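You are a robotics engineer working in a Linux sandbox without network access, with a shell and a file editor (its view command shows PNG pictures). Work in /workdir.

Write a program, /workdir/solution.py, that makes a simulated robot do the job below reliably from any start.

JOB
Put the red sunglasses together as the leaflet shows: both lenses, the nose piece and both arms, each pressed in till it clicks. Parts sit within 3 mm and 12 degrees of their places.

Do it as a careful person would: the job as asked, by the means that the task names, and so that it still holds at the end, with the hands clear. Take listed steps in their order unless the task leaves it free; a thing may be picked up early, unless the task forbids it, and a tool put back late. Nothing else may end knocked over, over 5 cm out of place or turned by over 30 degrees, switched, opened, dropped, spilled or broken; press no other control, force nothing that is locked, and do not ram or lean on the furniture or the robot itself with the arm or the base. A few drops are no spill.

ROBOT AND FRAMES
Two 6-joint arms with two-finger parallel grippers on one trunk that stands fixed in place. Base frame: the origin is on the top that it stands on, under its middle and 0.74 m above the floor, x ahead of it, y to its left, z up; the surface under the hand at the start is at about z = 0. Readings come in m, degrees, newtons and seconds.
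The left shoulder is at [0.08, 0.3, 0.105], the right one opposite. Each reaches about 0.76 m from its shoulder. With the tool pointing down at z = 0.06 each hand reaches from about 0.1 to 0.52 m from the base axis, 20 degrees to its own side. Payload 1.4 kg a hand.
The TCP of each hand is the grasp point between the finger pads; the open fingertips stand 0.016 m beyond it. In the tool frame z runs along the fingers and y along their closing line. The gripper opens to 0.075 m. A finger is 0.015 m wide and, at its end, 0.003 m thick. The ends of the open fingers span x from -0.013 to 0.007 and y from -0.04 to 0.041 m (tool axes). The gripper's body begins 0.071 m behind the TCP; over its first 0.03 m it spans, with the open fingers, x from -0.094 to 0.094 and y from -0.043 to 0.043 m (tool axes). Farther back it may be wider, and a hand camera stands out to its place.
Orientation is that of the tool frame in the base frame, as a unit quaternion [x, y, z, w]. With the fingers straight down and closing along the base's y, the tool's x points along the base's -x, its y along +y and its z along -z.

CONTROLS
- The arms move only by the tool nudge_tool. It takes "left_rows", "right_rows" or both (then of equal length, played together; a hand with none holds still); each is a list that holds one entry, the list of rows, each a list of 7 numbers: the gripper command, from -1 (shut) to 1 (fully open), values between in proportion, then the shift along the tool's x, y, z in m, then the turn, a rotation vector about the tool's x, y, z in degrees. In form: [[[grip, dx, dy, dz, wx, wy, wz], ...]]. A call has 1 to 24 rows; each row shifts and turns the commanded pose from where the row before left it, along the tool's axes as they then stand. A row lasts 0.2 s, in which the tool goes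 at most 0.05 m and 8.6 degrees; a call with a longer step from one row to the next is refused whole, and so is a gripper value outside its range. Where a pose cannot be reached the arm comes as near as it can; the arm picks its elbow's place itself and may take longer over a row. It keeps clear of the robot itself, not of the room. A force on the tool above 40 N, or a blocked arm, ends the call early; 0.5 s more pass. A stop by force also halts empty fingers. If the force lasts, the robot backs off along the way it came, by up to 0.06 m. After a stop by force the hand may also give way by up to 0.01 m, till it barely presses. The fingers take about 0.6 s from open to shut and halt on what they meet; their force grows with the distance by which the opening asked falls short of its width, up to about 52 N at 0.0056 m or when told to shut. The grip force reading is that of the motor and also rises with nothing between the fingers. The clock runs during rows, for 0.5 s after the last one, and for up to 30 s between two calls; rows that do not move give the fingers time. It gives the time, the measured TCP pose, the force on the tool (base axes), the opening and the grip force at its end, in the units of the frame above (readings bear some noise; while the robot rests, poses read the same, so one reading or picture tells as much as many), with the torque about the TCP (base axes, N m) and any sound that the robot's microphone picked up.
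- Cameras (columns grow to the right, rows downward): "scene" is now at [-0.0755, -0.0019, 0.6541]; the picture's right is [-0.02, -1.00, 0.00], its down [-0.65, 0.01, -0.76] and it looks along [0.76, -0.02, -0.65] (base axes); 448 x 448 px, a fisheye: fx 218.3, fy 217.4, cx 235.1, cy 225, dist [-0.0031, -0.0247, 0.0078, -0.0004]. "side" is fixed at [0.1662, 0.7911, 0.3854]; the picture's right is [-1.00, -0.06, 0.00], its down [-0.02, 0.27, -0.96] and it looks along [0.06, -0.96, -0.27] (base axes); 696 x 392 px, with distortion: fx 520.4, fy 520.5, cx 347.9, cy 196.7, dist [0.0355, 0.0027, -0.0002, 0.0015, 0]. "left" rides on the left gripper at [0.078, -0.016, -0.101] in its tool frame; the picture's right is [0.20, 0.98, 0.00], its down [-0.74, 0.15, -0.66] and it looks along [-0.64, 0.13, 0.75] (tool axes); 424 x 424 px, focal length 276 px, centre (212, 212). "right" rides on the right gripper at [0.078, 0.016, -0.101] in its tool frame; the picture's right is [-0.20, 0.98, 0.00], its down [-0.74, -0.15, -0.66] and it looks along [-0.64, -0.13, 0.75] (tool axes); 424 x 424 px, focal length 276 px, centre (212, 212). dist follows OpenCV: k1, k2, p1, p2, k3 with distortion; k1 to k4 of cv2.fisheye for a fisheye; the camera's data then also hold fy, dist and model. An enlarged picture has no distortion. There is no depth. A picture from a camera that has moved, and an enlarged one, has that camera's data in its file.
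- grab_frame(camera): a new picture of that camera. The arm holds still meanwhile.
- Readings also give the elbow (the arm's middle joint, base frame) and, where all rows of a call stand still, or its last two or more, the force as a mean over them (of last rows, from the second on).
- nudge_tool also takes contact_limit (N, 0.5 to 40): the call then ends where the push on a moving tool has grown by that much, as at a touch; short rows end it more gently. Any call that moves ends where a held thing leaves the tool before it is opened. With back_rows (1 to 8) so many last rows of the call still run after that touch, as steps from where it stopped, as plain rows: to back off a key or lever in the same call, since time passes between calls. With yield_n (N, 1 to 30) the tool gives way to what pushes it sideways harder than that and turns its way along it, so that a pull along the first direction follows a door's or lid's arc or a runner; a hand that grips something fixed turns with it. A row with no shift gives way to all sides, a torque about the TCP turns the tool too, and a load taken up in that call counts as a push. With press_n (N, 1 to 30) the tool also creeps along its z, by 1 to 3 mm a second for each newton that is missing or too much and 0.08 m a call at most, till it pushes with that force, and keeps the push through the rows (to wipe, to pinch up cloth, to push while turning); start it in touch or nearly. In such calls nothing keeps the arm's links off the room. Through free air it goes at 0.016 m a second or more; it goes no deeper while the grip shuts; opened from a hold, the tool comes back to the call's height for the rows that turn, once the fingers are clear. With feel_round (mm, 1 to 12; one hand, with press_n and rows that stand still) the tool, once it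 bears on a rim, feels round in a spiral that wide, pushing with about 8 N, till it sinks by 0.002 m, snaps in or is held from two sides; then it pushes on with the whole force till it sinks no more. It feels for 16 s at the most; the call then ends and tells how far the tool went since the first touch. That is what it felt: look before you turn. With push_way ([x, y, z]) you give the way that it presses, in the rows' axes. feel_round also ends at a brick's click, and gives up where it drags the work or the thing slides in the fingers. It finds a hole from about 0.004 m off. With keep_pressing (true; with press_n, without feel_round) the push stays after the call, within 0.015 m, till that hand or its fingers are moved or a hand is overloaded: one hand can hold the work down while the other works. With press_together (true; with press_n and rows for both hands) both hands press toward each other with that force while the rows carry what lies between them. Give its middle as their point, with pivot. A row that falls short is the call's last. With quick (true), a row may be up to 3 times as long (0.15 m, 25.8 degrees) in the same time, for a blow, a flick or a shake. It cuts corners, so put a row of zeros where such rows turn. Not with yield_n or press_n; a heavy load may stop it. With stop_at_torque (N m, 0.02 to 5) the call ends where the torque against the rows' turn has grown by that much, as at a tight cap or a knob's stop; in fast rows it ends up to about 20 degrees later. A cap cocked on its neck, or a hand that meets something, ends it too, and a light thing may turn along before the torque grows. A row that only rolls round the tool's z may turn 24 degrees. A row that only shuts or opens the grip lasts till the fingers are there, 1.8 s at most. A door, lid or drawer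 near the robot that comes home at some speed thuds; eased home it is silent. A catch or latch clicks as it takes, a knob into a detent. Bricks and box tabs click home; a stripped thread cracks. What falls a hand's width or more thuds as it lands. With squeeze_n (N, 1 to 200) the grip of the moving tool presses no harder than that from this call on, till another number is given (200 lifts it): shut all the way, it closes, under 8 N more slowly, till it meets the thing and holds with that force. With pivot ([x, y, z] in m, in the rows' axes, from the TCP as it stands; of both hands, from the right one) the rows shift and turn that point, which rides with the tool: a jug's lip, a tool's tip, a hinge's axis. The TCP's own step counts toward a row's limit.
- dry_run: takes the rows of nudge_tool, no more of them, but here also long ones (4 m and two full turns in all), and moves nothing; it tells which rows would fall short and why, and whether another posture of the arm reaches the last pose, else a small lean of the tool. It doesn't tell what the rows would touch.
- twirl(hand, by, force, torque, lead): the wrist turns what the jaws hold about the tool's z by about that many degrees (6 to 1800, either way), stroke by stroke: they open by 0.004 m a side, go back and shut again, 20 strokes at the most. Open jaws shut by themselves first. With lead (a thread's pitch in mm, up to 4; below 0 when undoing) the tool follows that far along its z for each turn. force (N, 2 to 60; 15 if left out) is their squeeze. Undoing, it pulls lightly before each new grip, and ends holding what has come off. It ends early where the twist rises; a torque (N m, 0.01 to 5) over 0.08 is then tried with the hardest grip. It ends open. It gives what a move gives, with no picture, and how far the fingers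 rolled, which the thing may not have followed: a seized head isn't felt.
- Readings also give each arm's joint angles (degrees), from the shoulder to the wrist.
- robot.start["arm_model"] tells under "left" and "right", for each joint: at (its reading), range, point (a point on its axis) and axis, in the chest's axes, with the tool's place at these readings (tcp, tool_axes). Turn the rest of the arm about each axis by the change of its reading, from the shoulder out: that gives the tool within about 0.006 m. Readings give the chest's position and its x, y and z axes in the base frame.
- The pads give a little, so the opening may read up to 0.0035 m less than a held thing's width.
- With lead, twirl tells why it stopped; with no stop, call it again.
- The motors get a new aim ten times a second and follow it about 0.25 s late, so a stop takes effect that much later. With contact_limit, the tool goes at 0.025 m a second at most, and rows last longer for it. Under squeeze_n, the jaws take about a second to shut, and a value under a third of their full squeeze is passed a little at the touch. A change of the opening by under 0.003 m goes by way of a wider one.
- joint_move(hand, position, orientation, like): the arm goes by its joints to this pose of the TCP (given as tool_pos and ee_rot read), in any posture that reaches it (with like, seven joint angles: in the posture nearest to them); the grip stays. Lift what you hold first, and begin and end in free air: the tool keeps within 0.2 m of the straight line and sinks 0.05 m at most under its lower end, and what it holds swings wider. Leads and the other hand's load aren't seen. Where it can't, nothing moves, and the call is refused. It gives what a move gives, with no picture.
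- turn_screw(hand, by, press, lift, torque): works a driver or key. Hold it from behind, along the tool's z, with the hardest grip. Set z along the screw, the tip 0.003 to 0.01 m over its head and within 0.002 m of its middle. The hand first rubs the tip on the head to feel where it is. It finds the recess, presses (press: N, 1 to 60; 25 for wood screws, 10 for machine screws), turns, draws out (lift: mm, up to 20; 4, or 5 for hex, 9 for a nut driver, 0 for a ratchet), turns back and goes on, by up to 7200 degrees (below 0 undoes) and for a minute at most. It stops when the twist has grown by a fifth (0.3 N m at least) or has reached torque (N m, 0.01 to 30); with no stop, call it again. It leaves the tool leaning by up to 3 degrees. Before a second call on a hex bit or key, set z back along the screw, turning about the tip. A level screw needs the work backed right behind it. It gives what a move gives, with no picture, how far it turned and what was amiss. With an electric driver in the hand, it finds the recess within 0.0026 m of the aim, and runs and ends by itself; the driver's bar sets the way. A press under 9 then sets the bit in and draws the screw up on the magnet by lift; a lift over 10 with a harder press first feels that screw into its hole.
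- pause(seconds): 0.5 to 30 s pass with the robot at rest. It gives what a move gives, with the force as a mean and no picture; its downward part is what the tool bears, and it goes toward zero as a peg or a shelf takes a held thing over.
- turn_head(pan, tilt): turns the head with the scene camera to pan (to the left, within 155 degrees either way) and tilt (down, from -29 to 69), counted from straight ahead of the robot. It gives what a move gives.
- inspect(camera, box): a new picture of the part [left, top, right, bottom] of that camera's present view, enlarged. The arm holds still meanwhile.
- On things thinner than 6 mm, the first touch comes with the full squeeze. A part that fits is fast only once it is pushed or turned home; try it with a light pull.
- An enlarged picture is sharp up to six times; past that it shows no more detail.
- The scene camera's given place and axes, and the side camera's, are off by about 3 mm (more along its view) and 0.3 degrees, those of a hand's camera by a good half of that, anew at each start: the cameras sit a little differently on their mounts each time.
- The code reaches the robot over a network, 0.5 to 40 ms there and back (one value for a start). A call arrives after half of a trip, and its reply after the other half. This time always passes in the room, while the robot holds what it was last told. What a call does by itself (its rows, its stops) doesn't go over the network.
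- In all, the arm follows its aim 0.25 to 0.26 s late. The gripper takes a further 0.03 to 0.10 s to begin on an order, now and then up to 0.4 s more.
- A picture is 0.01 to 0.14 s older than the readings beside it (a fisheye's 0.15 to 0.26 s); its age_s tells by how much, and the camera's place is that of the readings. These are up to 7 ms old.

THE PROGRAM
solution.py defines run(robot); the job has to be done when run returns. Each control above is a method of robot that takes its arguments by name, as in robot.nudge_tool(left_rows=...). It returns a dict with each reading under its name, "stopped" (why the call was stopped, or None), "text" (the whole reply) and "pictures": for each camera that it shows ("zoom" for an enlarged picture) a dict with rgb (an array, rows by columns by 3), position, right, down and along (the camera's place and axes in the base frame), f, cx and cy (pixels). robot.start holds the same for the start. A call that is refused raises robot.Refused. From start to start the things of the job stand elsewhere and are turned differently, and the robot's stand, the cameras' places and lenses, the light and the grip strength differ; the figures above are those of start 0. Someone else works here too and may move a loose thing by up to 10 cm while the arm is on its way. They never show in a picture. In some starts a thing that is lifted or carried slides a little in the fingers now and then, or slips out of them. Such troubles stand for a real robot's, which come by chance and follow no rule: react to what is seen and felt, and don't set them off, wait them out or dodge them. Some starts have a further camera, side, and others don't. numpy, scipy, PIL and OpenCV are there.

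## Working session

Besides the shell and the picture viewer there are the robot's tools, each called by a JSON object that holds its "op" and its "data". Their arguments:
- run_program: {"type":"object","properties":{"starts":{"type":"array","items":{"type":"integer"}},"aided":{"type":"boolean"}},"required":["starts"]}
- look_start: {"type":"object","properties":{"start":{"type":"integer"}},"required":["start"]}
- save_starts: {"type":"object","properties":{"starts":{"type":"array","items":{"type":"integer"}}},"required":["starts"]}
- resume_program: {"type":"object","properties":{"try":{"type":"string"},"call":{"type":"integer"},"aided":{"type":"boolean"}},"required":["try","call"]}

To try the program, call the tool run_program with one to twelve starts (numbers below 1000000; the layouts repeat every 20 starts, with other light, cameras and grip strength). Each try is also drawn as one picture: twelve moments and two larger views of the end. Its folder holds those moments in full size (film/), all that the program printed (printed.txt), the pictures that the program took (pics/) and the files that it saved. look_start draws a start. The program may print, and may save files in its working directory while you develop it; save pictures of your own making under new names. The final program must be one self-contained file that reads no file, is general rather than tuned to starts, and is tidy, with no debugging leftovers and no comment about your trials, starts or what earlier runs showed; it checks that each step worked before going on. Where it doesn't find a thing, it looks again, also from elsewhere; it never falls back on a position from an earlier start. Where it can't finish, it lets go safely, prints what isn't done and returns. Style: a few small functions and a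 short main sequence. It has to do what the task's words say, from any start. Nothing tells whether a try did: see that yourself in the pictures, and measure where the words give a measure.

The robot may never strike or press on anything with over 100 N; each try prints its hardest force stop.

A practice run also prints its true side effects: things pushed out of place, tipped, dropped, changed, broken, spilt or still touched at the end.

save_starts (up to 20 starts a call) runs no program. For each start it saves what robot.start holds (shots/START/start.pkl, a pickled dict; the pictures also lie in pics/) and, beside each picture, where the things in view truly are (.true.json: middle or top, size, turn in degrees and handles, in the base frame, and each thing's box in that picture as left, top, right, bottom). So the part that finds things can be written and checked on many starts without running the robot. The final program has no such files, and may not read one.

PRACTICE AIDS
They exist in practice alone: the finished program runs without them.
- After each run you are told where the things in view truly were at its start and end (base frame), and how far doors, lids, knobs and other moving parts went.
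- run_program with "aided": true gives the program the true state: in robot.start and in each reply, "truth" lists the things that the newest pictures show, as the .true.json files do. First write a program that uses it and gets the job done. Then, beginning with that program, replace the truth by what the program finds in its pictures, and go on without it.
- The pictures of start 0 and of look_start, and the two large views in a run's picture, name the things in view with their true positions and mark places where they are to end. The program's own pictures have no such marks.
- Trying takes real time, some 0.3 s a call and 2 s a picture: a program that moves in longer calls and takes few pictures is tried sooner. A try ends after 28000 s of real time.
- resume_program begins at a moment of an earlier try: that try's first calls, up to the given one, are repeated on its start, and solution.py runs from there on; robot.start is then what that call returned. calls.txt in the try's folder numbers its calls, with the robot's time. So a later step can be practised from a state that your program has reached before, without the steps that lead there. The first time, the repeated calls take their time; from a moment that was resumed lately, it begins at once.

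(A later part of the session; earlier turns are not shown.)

{"op": "run_program", "data": {"starts": [184,185,186,187,189,190]}}

```text
start 184: the program ran to its end; ended at 248 s after 303 calls; force stops 0; side effects: none; picture: runs/049_start184/film.png
truly, at the start (base frame, m): dark lens middle [0.244, 0.22, 0.024], turned -90.0 degrees; sunglasses arm middle [0.347, 0.212, 0.08], turned -90.0 degrees; dark lens middle [0.244, -0.08, 0.024], turned -90.0 degrees; sunglasses arm middle [0.347, -0.068, 0.08], turned -90.0 degrees; nose piece middle [0.39, -0.159, 0.015], turned -42.0 degrees; green work board middle [0.334, 0.07, 0.019], turned -90.0 degrees; sunglasses frame middle [0.274, 0.07, 0.016], turned -90.0 degrees; leaflet middle [0.631, 0.044, 0.133], turned -88.0 degrees
truly, at the end (base frame, m): dark lens middle [0.273, 0.105, 0.012], turned -90.0 degrees; sunglasses arm middle [0.264, 0.222, 0.011], turned -168.0 degrees; dark lens middle [0.273, 0.036, 0.012], turned -90.0 degrees; sunglasses arm middle [0.347, -0.068, 0.08], turned -90.0 degrees; nose piece middle [0.274, 0.07, 0.021], turned -90.0 degrees; green work board middle [0.334, 0.07, 0.019], turned -90.0 degrees; sunglasses frame middle [0.273, 0.07, 0.016], turned -90.0 degrees; leaflet middle [0.631, 0.044, 0.133], turned -88.0 degrees
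Setback: no way to take the left arm.
Setback: no way to take the left arm.
Setback: no way to take the left arm.
Setback: no way to take the left arm.
Setback: no way to take the left arm.
Not fitted: left arm, right arm
calls 303 t 246.9 cpu 36

start 185: the program ran to its end; ended at 316 s after 343 calls; force stops 0; side effects: none; picture: runs/049_start185/film.png
truly, at the start (base frame, m): dark lens middle [0.244, 0.17, 0.024], turned -90.0 degrees; sunglasses arm middle [0.347, 0.162, 0.08], turned -90.0 degrees; dark lens middle [0.244, -0.13, 0.024], turned -90.0 degrees; sunglasses arm middle [0.347, -0.118, 0.08], turned -90.0 degrees; leaflet middle [0.627, 0.129, 0.133], turned -92.0 degrees; green work board middle [0.334, 0.02, 0.019], turned -90.0 degrees; sunglasses frame middle [0.274, 0.02, 0.016], turned -90.0 degrees
truly, at the end (base frame, m): dark lens middle [0.273, 0.054, 0.012], turned -90.0 degrees; sunglasses arm middle [0.274, 0.088, 0.081], turned -90.0 degrees; dark lens middle [0.273, -0.015, 0.012], turned -90.0 degrees; sunglasses arm middle [0.24, -0.097, 0.011], turned 31.0 degrees; leaflet middle [0.627, 0.129, 0.133], turned -92.0 degrees; green work board middle [0.334, 0.02, 0.019], turned -90.0 degrees; sunglasses frame middle [0.273, 0.02, 0.016], turned -90.0 degrees
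Setback: no way to take the right arm.
Setback: no way to take the right arm.
Setback: no way to take the right arm.
Setback: no way to take the right arm.
Setback: no way to take the right arm.
Not fitted: right arm
calls 343 t 315.5 cpu 58

start 186: the program ran to its end; ended at 589 s after 339 calls; force stops 0; side effects: none; picture: runs/049_start186/film.png
truly, at the start (base frame, m): dark lens middle [0.244, 0.12, 0.024], turned -90.0 degrees; sunglasses arm middle [0.347, 0.112, 0.08], turned -90.0 degrees; dark lens middle [0.244, -0.18, 0.024], turned -90.0 degrees; sunglasses arm middle [0.347, -0.168, 0.08], turned -90.0 degrees; nose piece middle [0.417, 0.093, 0.015], turned 151.0 degrees; green work board middle [0.334, -0.03, 0.019], turned -90.0 degrees; sunglasses frame middle [0.274, -0.03, 0.016], turned -90.0 degrees; leaflet middle [0.628, -0.026, 0.133], turned -87.0 degrees; folded grey t-shirt middle [0.15, 0.648, 0.029], turned -89.0 degrees
truly, at the end (base frame, m): dark lens middle [0.273, 0.005, 0.012], turned -89.0 degrees; sunglasses arm middle [0.31, 0.143, 0.011], turned -162.0 degrees; dark lens middle [0.274, -0.064, 0.012], turned -89.0 degrees; sunglasses arm middle [0.347, -0.168, 0.08], turned -90.0 degrees; nose piece middle [0.275, -0.03, 0.021], turned -89.0 degrees; green work board middle [0.334, -0.03, 0.019], turned -90.0 degrees; sunglasses frame middle [0.274, -0.03, 0.016], turned -89.0 degrees; leaflet middle [0.628, -0.026, 0.133], turned -87.0 degrees
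Setback: no way to take the left arm.
Setback: no way to take the left arm.
Setback: no way to take the left arm.
Setback: no way to take the left arm.
Setback: no way to take the left arm.
Not fitted: left arm, right arm
calls 339 t 588.3 cpu 267

start 187: the program ran to its end; ended at 2914 s after 1157 calls; force stops 0; side effects: none; picture: runs/049_start187/film.png
truly, at the start (base frame, m): dark lens middle [0.244, 0.17, 0.024], turned -90.0 degrees; sunglasses arm middle [0.347, 0.162, 0.08], turned -90.0 degrees; dark lens middle [0.244, -0.13, 0.024], turned -90.0 degrees; sunglasses arm middle [0.347, -0.118, 0.08], turned -90.0 degrees; nose piece middle [0.396, -0.176, 0.015], turned -179.0 degrees; green work board middle [0.334, 0.02, 0.019], turned -90.0 degrees; sunglasses frame middle [0.274, 0.02, 0.016], turned -90.0 degrees; leaflet middle [0.617, -0.024, 0.133], turned -89.0 degrees
truly, at the end (base frame, m): dark lens middle [0.273, 0.054, 0.012], turned -89.0 degrees; sunglasses arm middle [0.273, 0.088, 0.081], turned -89.0 degrees; dark lens middle [0.274, -0.015, 0.012], turned -90.0 degrees; sunglasses arm middle [0.23, -0.06, 0.013], turned -95.0 degrees; nose piece middle [0.274, 0.02, 0.021], turned -89.0 degrees; green work board middle [0.334, 0.02, 0.019], turned -90.0 degrees; sunglasses frame middle [0.273, 0.019, 0.016], turned -89.0 degrees; leaflet middle [0.617, -0.024, 0.133], turned -89.0 degrees
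Setback: no arm is to be seen.
Setback: no arm is to be seen.
Setback: no arm is to be seen.
Setback: no arm is to be seen.
Setback: no arm is to be seen.
Not fitted: right arm
calls 1157 t 2913.6 cpu 1226

start 189: the program ran to its end; ended at 1763 s after 827 calls; force stops 0; side effects: none; picture: runs/049_start189/film.png
truly, at the start (base frame, m): dark lens middle [0.194, 0.17, 0.024], turned -90.0 degrees; sunglasses arm middle [0.297, 0.162, 0.08], turned -90.0 degrees; dark lens middle [0.194, -0.13, 0.024], turned -90.0 degrees; sunglasses arm middle [0.297, -0.118, 0.08], turned -90.0 degrees; nose piece middle [0.346, 0.186, 0.015], turned -154.0 degrees; leaflet middle [0.58, -0.068, 0.133], turned -89.0 degrees; green work board middle [0.284, 0.02, 0.019], turned -90.0 degrees; sunglasses frame middle [0.224, 0.02, 0.016], turned -90.0 degrees
truly, at the end (base frame, m): dark lens middle [0.237, 0.066, 0.012], turned -99.0 degrees; sunglasses arm middle [0.243, 0.1, 0.081], turned -99.0 degrees; dark lens middle [0.226, -0.002, 0.012], turned -99.0 degrees; sunglasses arm middle [0.166, -0.057, 0.011], turned -100.0 degrees; nose piece middle [0.233, 0.032, 0.021], turned -99.0 degrees; leaflet middle [0.58, -0.068, 0.133], turned -89.0 degrees; green work board middle [0.284, 0.02, 0.019], turned -90.0 degrees; sunglasses frame middle [0.232, 0.032, 0.016], turned -99.0 degrees
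Setback: no way to take the right arm.
Setback: no way to take the right arm.
Setback: no way to take the right arm.
Setback: no way to take the right arm.
Setback: no way to take the right arm.
Not fitted: right arm
calls 827 t 1763.0 cpu 756

start 190: the program ran to its end; ended at 2574 s after 1067 calls; force stops 0; side effects: none; picture: runs/049_start190/film.png
truly, at the start (base frame, m): dark lens middle [0.244, 0.17, 0.024], turned -90.0 degrees; sunglasses arm middle [0.347, 0.162, 0.08], turned -90.0 degrees; dark lens middle [0.244, -0.13, 0.024], turned -90.0 degrees; sunglasses arm middle [0.347, -0.118, 0.08], turned -90.0 degrees; nose piece middle [0.296, -0.153, 0.015], turned 92.0 degrees; green work board middle [0.334, 0.02, 0.019], turned -90.0 degrees; sunglasses frame middle [0.274, 0.02, 0.016], turned -90.0 degrees; leaflet middle [0.627, 0.05, 0.133], turned -91.0 degrees
truly, at the end (base frame, m): dark lens middle [0.273, 0.054, 0.012], turned -90.0 degrees; sunglasses arm middle [0.274, 0.088, 0.081], turned -90.0 degrees; dark lens middle [0.273, -0.015, 0.012], turned -90.0 degrees; sunglasses arm middle [0.218, -0.089, 0.011], turned -110.0 degrees; nose piece middle [0.274, 0.02, 0.021], turned -89.0 degrees; green work board middle [0.334, 0.02, 0.019], turned -90.0 degrees; leaflet middle [0.627, 0.05, 0.133], turned -91.0 degrees; sunglasses frame middle [0.273, 0.02, 0.016], turned -90.0 degrees
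Setback: no arm is to be seen.
Setback: no way to take the right arm.
Setback: no arm is to be seen.
Setback: no arm is to be seen.
Setback: no arm is to be seen.
Not fitted: right arm
calls 1067 t 2573.7 cpu 1020
```

```bash
cd /workdir; for s in 184 185 186 187 189 190; do echo == $s; grep -A14 DROPPED runs/049_start$s/log.txt | cut -c1-230 | grep -v "_frame\|back_off"; done; ls runs/049_*/noplan.pkl; python3 tools/mont.py view/a.png 3 0.5 $(for s in 184 185 186 187 189 190; do ls runs/049_start$s/pics/*_scene.png | tail -1; done) 2>&1 | tail -1; cat tools/mont.py
```

```text
== 184
DROPPED left arm [ 3.88 13.85 30.1 ] [1.5 2.7 3.9]
Setback: practice drop.
[207] survey frame [275.  71.   8.] 0; arm [356. -70.  12.] -0; arm [282. 156.  11.] 7 hints [('arm', array([288., 150.,  11.]))]
[207 t212] fit_part  left arm
Setback: no way to take the left arm.
[215] survey frame [275.  71.   8.] 0; arm [356. -70.  12.] -0; arm [282. 156.  11.] 7 hints [('arm', array([288., 150.,  11.]))]
[215 t215] fit_part  left arm
Setback: no way to take the left arm.
[223] survey frame [275.  71.   8.] 0; arm [356. -70.  12.] -0; arm [282. 156.  11.] 7 hints [('arm', array([288., 150.,  11.]))]
[223 t218] fit_part  left arm
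Setback: no way to take the left arm.
== 185
DROPPED right arm [ 29.59 -29.5   32.83] [ 1.4 -2.3 10.9]
Setback: practice drop.
[247] survey frame [273.  20.   8.] 0; arm [303. -71.  11.] 105 hints [('arm', array([302., -81.,  11.]))]
[247 t266] fit_part  right arm
Setback: no way to take the right arm.
[255] survey frame [273.  20.   8.] 0; arm [303. -71.  11.] 105 hints [('arm', array([302., -81.,  11.]))]
[255 t270] fit_part  right arm
Setback: no way to take the right arm.
[263] survey frame [273.  20.   8.] 0; arm [303. -71.  11.] 105 hints [('arm', array([302., -81.,  11.]))]
[263 t274] fit_part  right arm
Setback: no way to take the right arm.
== 186
DROPPED left arm [31.7 31.7 31.3] [-1.4  0.4 -2.7]
Setback: practice drop.
[209] survey frame [273. -25.   8.] 1; arm [ 354. -164.   12.] -1 hints [('arm', array([309., 148.,  11.])), ('arm', array([309.,  78.,  11.]))]
[209 t226] fit_part  left arm
[210 t232] go_and_watch left [331.1 179.3  85.3] [-179.8   -9.8   45.3]
   065_close arm q0.80 [312.4  81.3  10.5] [-87.3   4.   -3.5]
[211 t232] look_closely arm [312.4  81.3  10.5] [-87.3   4.   -3.5]
Setback: no way to take the left arm.
[220] survey frame [273. -25.   8.] 1; arm [ 354. -164.   12.] -1 hints [('arm', array([309., 148.,  11.])), ('arm', array([309.,  78.,  11.]))]
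[220 t258] fit_part  left arm
[221 t265] go_and_watch left [330.  176.7  83.3] [180.   -9.5  45.7]
   066_close arm q0.83 [312.2  80.9  10.7] [-88.    4.3  -3.5]
[222 t265] look_closely arm [312.2  80.9  10.7] [-88.    4.3  -3.5]
== 187
DROPPED right arm [ -0.29 -12.19  32.53] [-0.  -0.8  5.2]
Setback: practice drop.
[270] survey frame [275.  20.   8.] 1 hints [('arm', array([276., -60.,  11.]))]
[270 t286] fit_part  right arm
[271 t294] go_and_watch right [297.3 -90.2  81.1] [179.9  -9.8 -45.1]
   101_close arm q0.45 [305.9 -65.3   9.6] [-80.    8.7  87.2]
[273 t294] look_closely 
[275 t315] go_and_watch right [259.9 -27.9  78.1] [-179.6   -9.8  135.6]
   104_close arm q0.68 [305.4 -59.7  20.6] [ 94.3   1.7 -88.6]
[277 t315] look_closely 
[278 t333] go_and_watch right [243.  -21.   85.9] [179.8 -10.1 119.9]
== 189
DROPPED right arm [ 13.57 -11.71  33.37] [  0.9  -2.6 -14.1]
Setback: practice drop.
[449] survey frame [233.  29.   8.] -9 hints [('arm', array([167., -61.,  11.])), ('arm', array([238., -61.,  11.]))]
[449 t514] fit_part  right arm
[450 t523] go_and_watch right [195.5 -91.2  78.6] [179.6  -9.2 -30. ]
   137_close arm q0.72 [236.4 -61.6  19.1] [ 93.7   2.1 -84.3]
[451 t523] look_closely 
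[453 t550] go_and_watch right [142.3 -39.4  79.5] [-180.    -9.6  150.7]
   138_close arm q0.68 [233.4 -58.7  12.6] [ 88.9  -3.6 -83.8]
[454 t550] look_closely 
[455 t570] go_and_watch right [249.  -90.   79.2] [179.8  -9.9 -60.6]
   141_close arm q0.88 [237.7 -67.7  23.4] [ 93.1   1.6 -85.5]
[457 t570] look_closely 
== 190
DROPPED right arm [ 17.57 -24.96  28.5 ] [ 1.6  1.  -8.7]
Setback: practice drop.
[311] survey frame [273.  24.   8.] 0 hints [('arm', array([218., -86.,  11.])), ('arm', array([295., -71.,  11.]))]
[311 t348] fit_part  right arm
[312 t355] go_and_watch right [ 241.3 -117.3   79. ] [-179.8   -9.6  -30.2]
   104_close arm q0.69 [285.6 -71.7  16.9] [ 92.9   3.1 -71.9]
[313 t355] look_closely 
[315 t376] go_and_watch right [191.4 -62.3  78. ] [-179.6   -9.3  150.5]
   105_close arm q0.64 [282.7 -68.9   9.9] [ 89.6  -1.1 -70.6]
[316 t376] look_closely 
[317 t391] go_and_watch right [271.8 -40.1  79.2] [179.6  -9.8 149.5]
   108_close arm q0.94 [282.6 -68.4  14.9] [ 88.7  -3.7 -71. ]
[319 t391] look_closely 
runs/049_start184/noplan.pkl
runs/049_start185/noplan.pkl
runs/049_start186/noplan.pkl
runs/049_start189/noplan.pkl
runs/049_start190/noplan.pkl
import sys
from PIL import Image, ImageDraw
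def mont(files, out, cols=2, scale=1.0, label=True):
    ims=[Image.open(f).convert('RGB') for f in files]
    ims=[i.resize((int(i.width*scale),int(i.height*scale)),Image.LANCZOS) for i in ims]
    w=max(i.width for i in ims); h=max(i.height for i in ims)
    rows=(len(ims)+cols-1)//cols
    M=Image.new('RGB',(w*min(cols,len(ims)),h*rows))
    for k,i in enumerate(ims):
        if label:
            ImageDraw.Draw(i).text((3,3),'/'.join(files[k].split('/')[-3:]).replace('/pics',''),fill=(255,255,0))
        M.paste(i,((k%cols)*w,(k//cols)*h))
    M.save(out)
if __name__=='__main__':
    mont(sys.argv[4:],sys.argv[1],int(sys.argv[2]),float(sys.argv[3]))
```

```bash
cd /workdir && grep -n "Setback\|fit_part\|survey\|!!\|DROPPED" runs/049_start189/log.txt | cut -c1-200 | head -40; ls runs/049_start189/film | head -20; python3 tools/mont.py view/a.png 3 0.75 runs/049_start187/101_close.jpg runs/049_start187/104_close.jpg runs/049_start189/141_close.jpg runs/049_start190/104_close.jpg runs/049_start190/108_close.jpg runs/049_start186/065_close.jpg
```

```text
1:[8] survey frame [225.  17.   8.] 0; arm [ 306. -124.   12.] -0; arm [305. 158.  12.] 0; lens [ 195. -133.   22.] 1; lens [194. 167.  22.] -0 hints [('nose piece', array([341., 188.,  15.])), ('nose
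6:[19 t21] fit_part  left lens
23:[63] !! nudge_tool None ['heard: snap'] [-0.7, -0.4, 6.8] [0.5, -0.5, -0.3]
25:[65 t74] fit_part  right lens
33:[89] !! nudge_tool stopped in row 5 (right hand): the held thing left the tool; the commanded pose is now the measured one [] [3.3, 0.0, 1.7] [3.0, 4.9, -1.1]
34:Setback: the lens slipped out.
36:[101] survey frame [225.  17.   8.] 0; arm [ 306. -124.   12.] -0; arm [305. 158.  12.] 0 hints [('lens', array([230., -35.,  10.])), ('nose piece', array([347., 183.,  15.])), ('lens', array([226.
37:[101 t109] fit_part  right lens
55:Setback: the lens was not caught.
57:[146] survey frame [226.  18.   8.] 1; arm [ 306. -124.   12.] -0; arm [305. 158.  12.] 0 hints [('lens', array([231., -35.,  10.])), ('nose piece', array([341., 188.,  15.])), ('nose piece', array
58:[146 t162] fit_part  right lens
76:Setback: the lens was not caught.
78:[193] survey frame [229.  20.   8.] -4; arm [ 306. -124.   12.] -0; arm [305. 158.  12.] 0 hints [('lens', array([230., -33.,  10.])), ('nose piece', array([347., 183.,  15.])), ('nose piece', arra
79:[193 t222] fit_part  right lens
119:[294] !! nudge_tool None ['heard: snap'] [0.5, 0.2, 0.7] [1.5, 4.0, 6.9]
121:[296 t355] fit_part  nose piece
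152:[355] !! nudge_tool None ['heard: snap'] [1.1, 0.5, 7.2] [-0.1, 1.0, 0.9]
154:[359 t427] fit_part  left arm
176:[405] !! nudge_tool None ['heard: snap'] [3.0, -0.7, 8.8] [1.7, 0.1, 0.8]
178:[408 t475] fit_part  right arm
186:DROPPED right arm [ 13.57 -11.71  33.37] [  0.9  -2.6 -14.1]
187:Setback: practice drop.
189:[449] survey frame [233.  29.   8.] -9 hints [('arm', array([167., -61.,  11.])), ('arm', array([238., -61.,  11.]))]
190:[449 t514] fit_part  right arm
224:Setback: no way to take the right arm.
226:[495] survey frame [233.  29.   8.] -9 hints [('arm', array([167., -61.,  11.])), ('arm', array([238., -61.,  11.]))]
227:[495 t667] fit_part  right arm
254:[526] !! nudge_tool None ["left hand out of reach, approached as far as the arm can: row 7 (row 7: the arm would meet the robot's body; short by 0.005 m and 2.0 degrees)"] [-0.9, -0.1, 1.0] [-1.6,
262:Setback: no way to take the right arm.
264:[543] survey frame [233.  29.   8.] -9 hints [('arm', array([167., -61.,  11.])), ('arm', array([238., -61.,  11.]))]
265:[543 t821] fit_part  right arm
269:Setback: no way to take the right arm.
271:[556] survey frame [233.  29.   8.] -9 hints [('arm', array([167., -61.,  11.])), ('arm', array([238., -61.,  11.]))]
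272:[556 t857] fit_part  right arm
306:Setback: no way to take the right arm.
308:[603] survey frame [233.  29.   8.] -9 hints [('arm', array([167., -61.,  11.])), ('arm', array([238., -61.,  11.]))]
309:[603 t1006] fit_part  right arm
343:Setback: no way to take the right arm.
345:[652] survey frame [233.  29.   8.] -9 hints [('arm', array([167., -61.,  11.])), ('arm', array([238., -61.,  11.]))]
346:[652 t1160] fit_part  right arm
00_0s.png
01_41s.png
02_91s.png
03_191s.png
04_299s.png
05_464s.png
06_666s.png
07_782s.png
08_960s.png
09_1297s.png
10_1502s.png
11_1763s.png
```

View /workdir/view/a.png

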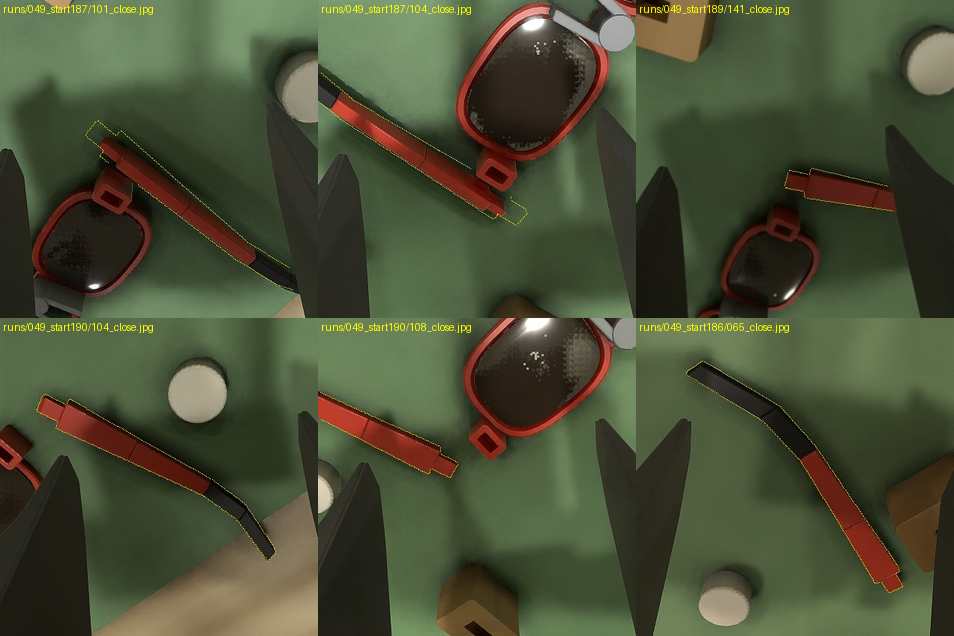

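```bash
cd /workdir && sed -n 25,120p runs/049_start189/log.txt | cut -c1-190 | grep -v "_frame\|_load"; ls runs/049_start189/*.jpg | sed -n 10,50p | xargs -n1 basename | tr '\n' ' '
```

```text
[65 t74] fit_part  right lens
[65 t74] plan right grip 0 skew 0 at [ 194.9 -133.4   22. ] [0.1 0.1 0.8] stop False
[65 t74] hover 
   020_thing r q0.96 [-0.93  2.61 -2.36] [-0.4 -0.2 -1.1]
   021_thing r q0.96 [-0.26 -0.36  0.29] [ 0.3  0.2 -0.1]
   022_thing r q0.99 [-0.04 -0.08 -0.54] [ 0.1  0.1 -0.1]
   023_thing r q0.96 [ 0.17  0.04 -0.15] [0.1 0.2 0. ]
[88 t98] take w 37.9 held [-0.    1.06  0.4 ] [0.2 0.  0.1]
[89] !! nudge_tool stopped in row 5 (right hand): the held thing left the tool; the commanded pose is now the measured one [] [3.3, 0.0, 1.7] [3.0, 4.9, -1.1]
Setback: the lens slipped out.
[89 t99] back_off 
[101] survey frame [225.  17.   8.] 0; arm [ 306. -124.   12.] -0; arm [305. 158.  12.] 0 hints [('lens', array([230., -35.,  10.])), ('nose piece', array([347., 183.,  15.])), ('lens', arra
[101 t109] fit_part  right lens
[105 t117] go_and_watch right [218.1 -75.7  80. ] [-179.3  -10.   -90.2]
   026_close lens q0.68 [226.3 -36.9  17.8] [-28.6  -0.1   0.8]
   027_close nose piece q0.38 [224.  -43.6  10.2] [  18.3   17.2 -178.5]
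   028_close nose piece q0.39 [224.1 -45.4  12.4] [  25.1   -3.8 -168.9]
[107 t117] look_closely 
[110 t129] go_and_watch right [196.4  13.5 124. ] [179.6  -9.8 135.3]
   031_close lens q0.96 [226.8 -36.1  16.5] [-24.6   0.1   2.2]
[112 t129] look_closely lens [225.4 -34.1  21. ] [-24.6   0.1   2.2]
[112 t129] plan right grip 0 skew 0 at [225.4 -34.1  21. ] [-24.6   0.1   2.2] stop [323.8  -3.2   8. ] [ 0.   0.  30.2]
[112 t129] hover 
   032_thing r q0.81 [-0.3  -0.18 -3.04] [-0.6  0.1  0.9]
   033_thing r q0.84 [ 0.41 -0.44 -0.7 ] [-0.1  0.2 -0.5]
   034_thing r q0.77 [-0.13 -0.18  0.25] [-0.1  0.   0. ]
   035_thing r q0.76 [-0.51  0.24  0.07] [-0.1 -0.1  0.1]
   take failed: width 45.5 want 38.2
Setback: the lens was not caught.
[131 t150] back_off 
[146] survey frame [226.  18.   8.] 1; arm [ 306. -124.   12.] -0; arm [305. 158.  12.] 0 hints [('lens', array([231., -35.,  10.])), ('nose piece', array([341., 188.,  15.])), ('nose piece'
[146 t162] fit_part  right lens
[149 t171] go_and_watch right [221.  -74.5  80.9] [-179.6  -10.1  -89.8]
   038_close lens q0.67 [227.3 -36.3  17.7] [-28.4   0.1   3.2]
   039_close nose piece q0.42 [218.2 -42.5  10. ] [ 17.3  15.2 179.4]
   040_close nose piece q0.39 [236.9 -39.5  27.6] [164.7 -16.5 -10. ]
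[151 t171] look_closely 
[153 t184] go_and_watch right [207.5  -7.   80.2] [179.9  -9.8 134.7]
   043_close lens q0.96 [227.8 -35.7  16.4] [-24.    1.    4.3]
[155 t184] look_closely lens [226.4 -33.8  20.9] [-24.    1.    4.3]
[155 t184] plan right grip 1 skew 180 at [226.4 -33.8  20.9] [-24.    1.    4.3] stop [323.8  -3.2   8. ] [ 0.   0.  60.2]
[155 t184] hover 
   044_thing r q0.83 [ 0.52 -0.29 -1.78] [-1.1 -1.   1. ]
   045_thing r q0.82 [-0.32  0.1   0.4 ] [-0.2  0.1 -0.4]
   046_thing r q0.78 [-0.34  0.01 -0.27] [-0.1  0.3 -0.1]
   047_thing r q0.75 [-0.32  0.28 -0.3 ] [-0.1 -0.1  0.3]
   take failed: width 43.9 want 38.2
Setback: the lens was not caught.
[179 t211] back_off 
[193] survey frame [229.  20.   8.] -4; arm [ 306. -124.   12.] -0; arm [305. 158.  12.] 0 hints [('lens', array([230., -33.,  10.])), ('nose piece', array([347., 183.,  15.])), ('nose piece
[193 t222] fit_part  right lens
[196 t232] go_and_watch right [228.1 -74.3  81.6] [-179.9  -10.3  -75.2]
   050_close lens q0.72 [226.6 -33.5  17.4] [-27.2   0.    1.3]
   051_close nose piece q0.35 [212.3 -33.   15.8] [  13.9  -17.9 -168.6]
[198 t232] look_closely 
[201 t244] go_and_watch right [207.3  -5.8  80.6] [179.8  -9.7 135. ]
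   054_close lens q0.97 [226.6 -33.3  16. ] [-23.   -0.8   0.6]
[203 t244] look_closely lens [225.2 -31.4  20.5] [-23.   -0.8   0.6]
[203 t244] plan left grip 1 skew 0 at [225.2 -31.4  20.5] [-23.   -0.8   0.6] stop [343.8  -3.1   8. ] [ 0.   0.  30.2]
[203 t244] hover 
[212 t263] go_and_watch left [262.6  24.9  59. ] [-179.8   25.2   45.2]
   055_thing l q0.95 [ 3.85 -1.64 -4.52] [-3.2 -0.7  0.2]
   056_thing l q0.97 [ 0.53 -1.35 -3.59] [-0.3  1.4 -0.2]
   057_thing l q0.96 [-0.02  0.31  0.39] [ 0.3  1.  -0.1]
   058_thing l q0.95 [-0.32  0.44  0.19] [0.6 0.4 0.1]
   059_thing l q0.96 [-0.2  -0.82  0.57] [-0.2 -0.1  0.1]
[231 t279] take w 37.6 held [-0.06  1.11 -2.87] [ 0.2  0.2 -0.1]
[231 t279] set_down left
[243 t295] plan right grip 0 skew 0 at [343.8  -3.1   8. ] [ 0.   0.  30.2] stop False
[243 t295] hover 
   060_thing r q0.94 [-4.04  7.01 -0.14] [-1.6 -0.6  5.5]
   061_thing r q0.95 [0.26 0.84 0.69] [ 0.2 -0.2 -0.1]
   062_thing r q0.95 [ 0.16 -1.52  0.25] [ 0.1 -0.   0.1]
   063_thing r q0.92 [ 0.15  0.07 -0.37] [-0.1  0.  -0.1]
[269 t321] take w 38.0 held [-0.17 -0.17 -0.5 ] [ 0.   0.6 -0.3]
[294] !! nudge_tool None ['heard: snap'] [0.5, 0.2, 0.7] [1.5, 4.0, 6.9]
[294 t352] clicks 5 True heard: snap F [1.5, 4.0, 6.9] [227.3 -14.2  28.2] [-180.     0.3  -93.7]
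015_load.jpg 017_load.jpg 018_frame.jpg 020_thing.jpg 021_thing.jpg 022_thing.jpg 023_thing.jpg 024_frame.jpg 026_close.jpg 027_close.jpg 028_close.jpg 029_frame.jpg 031_close.jpg 032_thing.jpg 033_thing.jpg 034_thing.jpg 035_thing.jpg 036_frame.jpg 038_close.jpg 039_close.jpg 040_close.jpg 041_frame.jpg 043_close.jpg 044_thing.jpg 045_thing.jpg 046_thing.jpg 047_thing.jpg 048_frame.jpg 050_close.jpg 051_close.jpg 052_frame.jpg 054_close.jpg 055_thing.jpg 056_thing.jpg 057_thing.jpg 058_thing.jpg 059_thing.jpg 060_thing.jpg 061_thing.jpg 062_thing.jpg 063_thing.jpg 
```

```bash
cd /workdir && python3 tools/mont.py view/a.png 3 0.9 runs/049_start189/{031_close,032_thing,035_thing,047_thing,055_thing,059_thing}.jpg; grep -h "take failed" -B12 runs/0[34]*/log.txt | grep "take failed\|plan " | grep -B1 "take failed" | grep -v "^--" | cut -c1-130 | paste - - | tail -30
```

```text
[110 t134] plan right grip 0 skew 30 at [67.4 50.5  0. ] [ -0.1   0.  -37.4] stop False	   take failed: width 0.1 want 13.2
[112 t136] plan right grip 0 skew 30 at [67.4 50.5  0. ] [ -0.1   0.  -37.4] stop False	   take failed: width 0.2 want 13.2
[212 t297] plan right grip 5 skew 0 at [276.    6.8  12.6] [-0.1  0.6 15. ] stop False	   take failed: width 0.0 want 13.2
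[250 t296] plan right grip 0 skew 180 at [276.1 -61.2  13.8] [ -2.1   3.7 176.6] stop False	   take failed: width 47.0 want 38.2
[121 t143] plan left grip 7 skew 0 at [68.4 53.8  0. ] [ -0.1   0.  -37.1] stop [375.3  99.3   8. ] [ 0.  0. 60.]	   take failed: width 24.2 want 13.2
[149 t180] plan left grip 7 skew 0 at [68.4 53.9  0. ] [ -0.1  -0.  -37.1] stop [375.3  99.3   8. ] [ 0.  0. 60.]	   take failed: width 24.0 want 13.2
[171 t212] plan left grip 7 skew 0 at [68.4 53.9  0. ] [ -0.1  -0.  -37.1] stop [375.3  99.3   8. ] [ 0.  0. 60.]	   take failed: width 23.9 want 13.2
[194 t246] plan left grip 7 skew 0 at [68.4 53.9  0. ] [ -0.1  -0.  -37.3] stop [375.3  99.3   8. ] [ 0.  0. 60.]	   take failed: width 23.9 want 13.2
[215 t279] plan left grip 7 skew 0 at [68.4 53.8  0. ] [ -0.1  -0.  -37.3] stop [375.3  99.3   8. ] [ 0.  0. 60.]	   take failed: width 24.2 want 13.2
[239 t317] plan left grip 7 skew 0 at [68.3 53.7  0. ] [ -0.1   0.  -38.5] stop [375.3  99.3   8. ] [ 0.  0. 60.]	   take failed: width 24.1 want 13.2
[262 t350] plan left grip 7 skew 0 at [68.4 53.8  0. ] [ -0.1  -0.  -37.2] stop [375.3  99.3   8. ] [ 0.  0. 60.]	   take failed: width 24.2 want 13.2
[285 t384] plan left grip 7 skew 0 at [68.3 53.8  0. ] [ -0.1   0.  -37.1] stop [375.3  99.3   8. ] [ 0.  0. 60.]	   take failed: width 24.1 want 13.2
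[307 t417] plan left grip 7 skew 0 at [68.4 53.8  0. ] [ -0.1  -0.  -37.2] stop [375.3  99.3   8. ] [ 0.  0. 60.]	   take failed: width 24.2 want 13.2
[331 t451] plan left grip 7 skew 0 at [68.4 53.8  0. ] [ -0.1  -0.  -37.2] stop [375.3  99.3   8. ] [ 0.  0. 60.]	   take failed: width 23.8 want 13.2
[77 t91] plan right grip 0 skew 0 at [ 196.5 -126.    22. ] [0.1 0.1 0.5] stop False	   take failed: width 26.1 want 38.2
[81 t100] plan left grip 1 skew 0 at [216.7  53.1  14.9] [-0.1  9.4 -2.9] stop [317.6  36.3   8. ] [ 0.   0.  30.2]	   take failed: width 47.3 want 38.2
[152 t172] plan right grip 0 skew 0 at [276.5 -62.2  15.2] [-3.4 -8.4 -2.8] stop [373.9 -45.2   8. ] [ 0.  0. 30.]	   take failed: width 46.9 want 38.2
[155 t198] plan left grip 0 skew -12 at [104.2 172.8   0.2] [  -0.6    1.9 -106.8] stop False	   take failed: width 34.6 want 13.2
[179 t238] plan left grip 0 skew -12 at [103.  173.    0.2] [  -0.6    1.6 -106.6] stop False	   take failed: width 34.5 want 13.2
[201 t273] plan left grip 0 skew -12 at [102.4 172.8   0.1] [  -0.3    1.2 -106.6] stop False	   take failed: width 34.6 want 13.2
[223 t311] plan left grip 0 skew -12 at [102.2 172.5   0.1] [  -0.3    0.9 -106.3] stop False	   take failed: width 34.5 want 13.2
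[244 t349] plan left grip 0 skew -12 at [102.3 172.9   0.1] [  -1.2    1.1 -106.1] stop False	   take failed: width 33.8 want 13.2
[271 t389] plan left grip 0 skew -12 at [101.9 172.5   0.2] [  -0.2    2.4 -106.2] stop False	   take failed: width 33.7 want 13.2
[298 t430] plan left grip 0 skew -12 at [101.8 172.6   0.1] [  -0.5    0.6 -106.3] stop False	   take failed: width 34.8 want 13.2
[321 t469] plan left grip 0 skew -12 at [101.8 173.1   0.1] [  -1.2    0.6 -106. ] stop False	   take failed: width 34.3 want 13.2
[141 t175] plan right grip 6 skew 12 at [ 68.3 -26.1   0. ] [  0.4  -0.2 -56.8] stop [374.   90.9   8. ] [  0.    0.  -59.9]	   take failed: width 33.4 want 13.2
[112 t129] plan right grip 0 skew 0 at [225.4 -34.1  21. ] [-24.6   0.1   2.2] stop [323.8  -3.2   8. ] [ 0.   0.  30.2]	   take failed: width 45.5 want 38.2
[155 t184] plan right grip 1 skew 180 at [226.4 -33.8  20.9] [-24.    1.    4.3] stop [323.8  -3.2   8. ] [ 0.   0.  60.2]	   take failed: width 43.9 want 38.2
```

View /workdir/view/a.png

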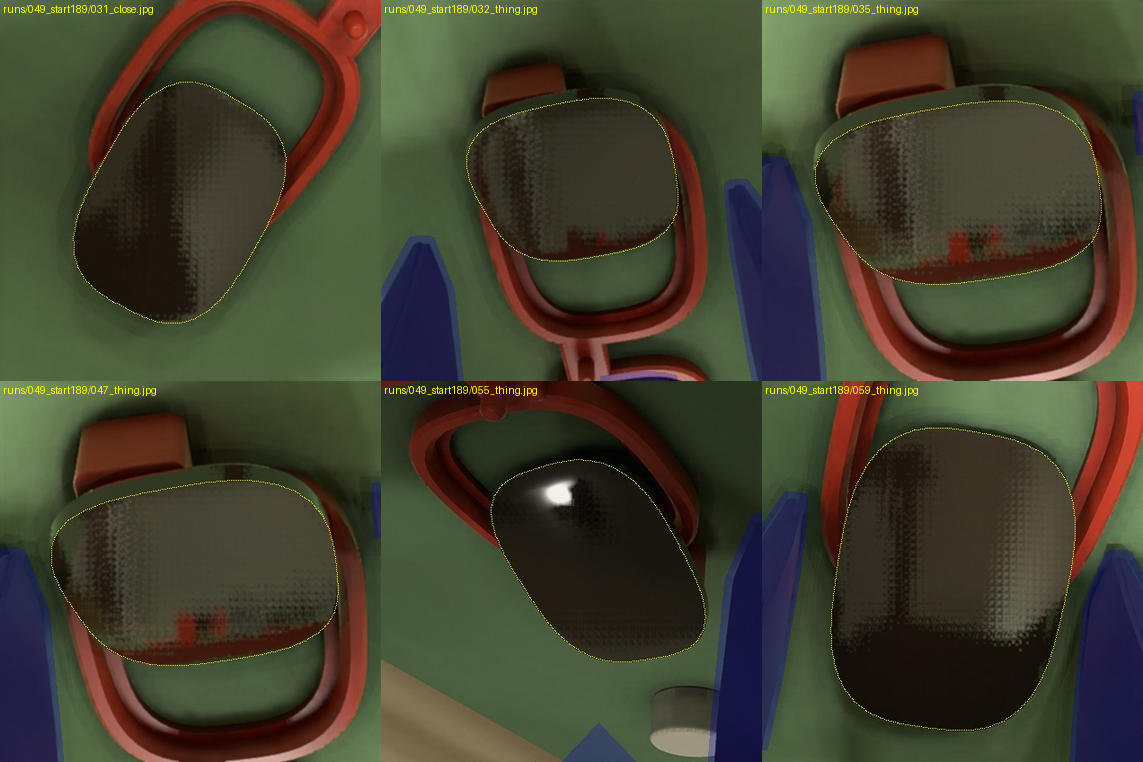

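```bash
cd /workdir && sed -n 1,74p src/b_shapes.py; grep -h "plan .* grip .* at" -A14 runs/0[34]*/log.txt | awk '/plan /{p=$0} /take w|take failed/{if(p!="")print p, "=>", $0; p=""}' | grep -v "  22\.[0-9 ]\]\| 8\. \]" | grep "w 3[5-9]\|want 38" | cut -c1-200 | sed 's/\[[0-9]* t[0-9]*\]//g; s/stop.*=>/=>/'
```

```text
# ---------------------------------------------------------------- shapes (given in millimetres)

def oval(a, b, power=2, count=24):
    angle = np.arange(count) * 2 * np.pi / count
    c, s = np.cos(angle), np.sin(angle)
    return np.c_[a * c, b * s] / (abs(c) ** power + abs(s) ** power)[:, None] ** (1 / power)


def oblong(x0, x1, y0, y1, radius=0.4):
    angle = np.radians([0, 45, 90])
    corner = np.c_[abs(x1 - x0) / 2 + radius * (np.cos(angle) - 1), abs(y1 - y0) / 2 + radius * (np.sin(angle) - 1)]
    return np.r_[corner, (corner * [-1, 1])[::-1], -corner, (corner * [1, -1])[::-1]] + [(x0 + x1) / 2, (y0 + y1) / 2]


def solid(sections, at=np.eye(4)):
    """A closed surface through the (outline, height) sections, as a grid of points."""
    grid = np.array([np.c_[outline, np.full(len(outline), z)] for outline, z in sections]) * MM
    caps = np.broadcast_to(grid.mean(1, keepdims=True), grid.shape)
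    return place(at, np.r_[caps[:1], grid, caps[-1:]])


def corners(shape):
    return np.concatenate([grid.reshape(-1, 3) for grid in shape])


def moved(shape, m):
    return [place(m, grid) for grid in shape]


def frame_shape():
    """Lying on its front, the brow toward +x; the rims count as filled."""
    rim = [(0.85, 0), (0, 0.85), (0, 5), (0.85, 5.85)]
    socket = [(oblong(-7.5 + d, 7.5 - d, -5.15 + d, 5.15 - d, 1.9), z) for d, z in ((0, 0), (0, 14.5), (0.5, 15))]
    shape = [solid([(oblong(2.65, 13.15, -9, 9), z) for z in (0, 5.85)]),
             solid([(oval(r, r, count=12), z) for r, z in ((2.1, 5), (2.1, 11.5), (1.4, 12.5))], shift(8))]
    for side in (-1, 1):
        shape.append(solid([(oval(24 - d, 30 - d, 3, 48), z) for d, z in rim], shift(y=34.4 * side)))
        shape.append(solid(socket, shift(7.9, 68.3 * side)))
    return shape


def nose_shape():
    """Standing on its hole, the wings toward -x."""
    head = solid([(oval(r, r), z) for r, z in ((5.35, 0), (6.17, 0.7), (6.17, 13.15), (5.35, 14))])
    wing = [(oblong(-20.1 + d, -d, -1.8 + d, 1.8 - d), z) for d, z in ((0.3, 0.4), (0, 0.8), (0, 12.5), (0.3, 12.9))]
    return [head] + [solid(wing, shift(-1, 4.65 * side) @ turn('z', -6.7 * side)) for side in (-1, 1)]


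def finger_shape(width, whole=False):
    """Both fingers in the tool frame, at this opening in millimetres."""
    sections = [(-32.4, 6.5, 0.8, 7.85, -14), (-20.1, 6.2, 0, 5.45, 0), (-8, 7, 0, 2.2, 14.8), (-7, 5.8, 0, 1.9, 16)]
    sections = [(-90, 8, 1, 24, -60), (-65, 8, 1, 22, -45)] * whole + sections
    half = width / 2 + 0.6
    return [solid([(oblong(x0, x1, side * (half + y0), side * (half + y1)), z) for x0, x1, y0, y1, z in sections])
            for side in (-1, 1)]


def lens_shape():
    return [solid([(oval(19.5 - d, 25.5 - d, 3, 48), z) for d, z in ((5, 0), (0, 3.2), (0, 3.6))])]


def temple_shape(foot=0, top=136):
    """An arm standing on its tenon, the tip bent toward -x: the stretch between two heights."""
    sections = np.array([(0, 0, 3.5, 1.4), (0.5, 0, 3.87, 1.8), (10.1, 0, 3.87, 1.8), (10.11, 0, 6.4, 2.5), (10.5, 0, 6.67, 2.83),
                         (46, 0, 5.16, 2.85), (85, 0, 3.9, 2.85), (107, -3.5, 4, 2.85), (136, -17.7, 3.5, 2.85)])
    heights = np.unique(np.clip(sections[:, 0], foot, top))
    middle, wide, thick = (np.interp(heights, sections[:, 0], column) for column in sections.T[1:])
    return [solid([(oblong(x - a, x + a, -b, b, 0.5), z) for z, x, a, b in zip(heights, middle, wide, thick)])]


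def block_shape():
    return [solid([(oblong(-20, 20, -14, 14, 2.5), z) for z in (0, 30)])]
 plan left grip 1 skew 0 at [246.6 118.3  18.8] [-0.1  0.1 -0.9] =>  take w 38.0 held [0.01 0.77 0.17] [ 0.  -0.  -0.2]
 plan right grip 0 skew 0 at [ 246.4 -178.9   18.9] [0.1 0.1 0.5] =>  take w 37.9 held [0.14 0.33 0.08] [ 0.2 -0.3  0. ]
 plan left grip 1 skew 0 at [193.4  71.8  18.8] [ 0.  -0.  -0.7] =>  take w 38.1 held [1.04 0.03 0.08] [-0.  -0.1  0.1]
 plan left grip 1 skew 0 at [246.9 167.7  18.9] [-0.   0.1 -0.8] =>  take w 38.0 held [0.32 0.32 0.01] [0.1 0.1 0.1]
 plan right grip 0 skew 0 at [ 248.6 -129.2   18.9] [0.1 0.1 4.1] =>  take w 37.9 held [-0.02  0.84  0.76] [0.2 0.1 0. ]
 plan left grip 1 skew 0 at [248.  114.8  18.8] [-0.   0.  -0.9] =>  take w 38.3 held [-0.37  0.79 -0.4 ] [ 0.3 -0.3  0.2]
 plan right grip 0 skew 0 at [ 248.2 -186.8   18.8] [-0.   0.   1.2] =>  take w 37.7 held [ 0.15 -0.62 -0.25] [0.  0.1 0. ]
 plan left grip 1 skew 0 at [245.1 172.4  18.8] [ 0.  -0.  -0.5] =>  take w 38.0 held [ 1.23 -0.41 -0.31] [ 0.1 -0.  -0.1]
 plan right grip 0 skew 0 at [ 247.9 -130.8   18.8] [-0.  -0.1  1.6] =>  take w 38.2 held [-0.47 -0.42 -0.06] [-0.4  0.   0. ]
 plan left grip 1 skew 0 at [248.6 121.9  18.8] [-0.   0.  -0.6] =>  take w 38.0 held [ 0.36 -0.51  0.23] [-0.1  0.  -0.1]
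 plan right grip 0 skew 180 at [ 248.8 -179.7   18.8] [-0.   0.   0.6] =>  take w 38.1 held [ 0.47  0.34 -0.64] [-0.   0.   0.2]
 plan left grip 1 skew 0 at [198. 121.  22.] [ 0.   0.  -0.5] =>  take w 38.3 held [ 0.76 -0.15 -0.51] [-0.  -0.1 -0.3]
 plan left grip 1 skew 0 at [373.9  44.1   8.4] [ 1.  -0.3 52. ] =>  take w 38.0 held [ 0.48 -0.08 -0.54] [ 0.  -0.1  0.3]
 plan right grip 0 skew 180 at [276.1 -61.2  13.8] [ -2.1   3.7 176.6] =>    take failed: width 47.0 want 38.2
 plan right grip 0 skew 0 at [ 238. -181.   22.] [0.  0.1 1. ] =>  take w 38.0 held [ 0.31 -0.33 -0.21] [-0.3 -0.   0.1]
 plan left grip 1 skew 0 at [259.6 -58.1  12.8] [-0.3  0.   1.1] =>  take w 38.2 held [-0.59  0.62 -1.41] [0.  0.2 0.4]
 plan right grip 0 skew 0 at [ 246. -233.   22.] [0.  0.  0.6] =>  take w 38.1 held [ 0.06  0.51 -0.09] [ 0.3 -0.2  0.2]
```

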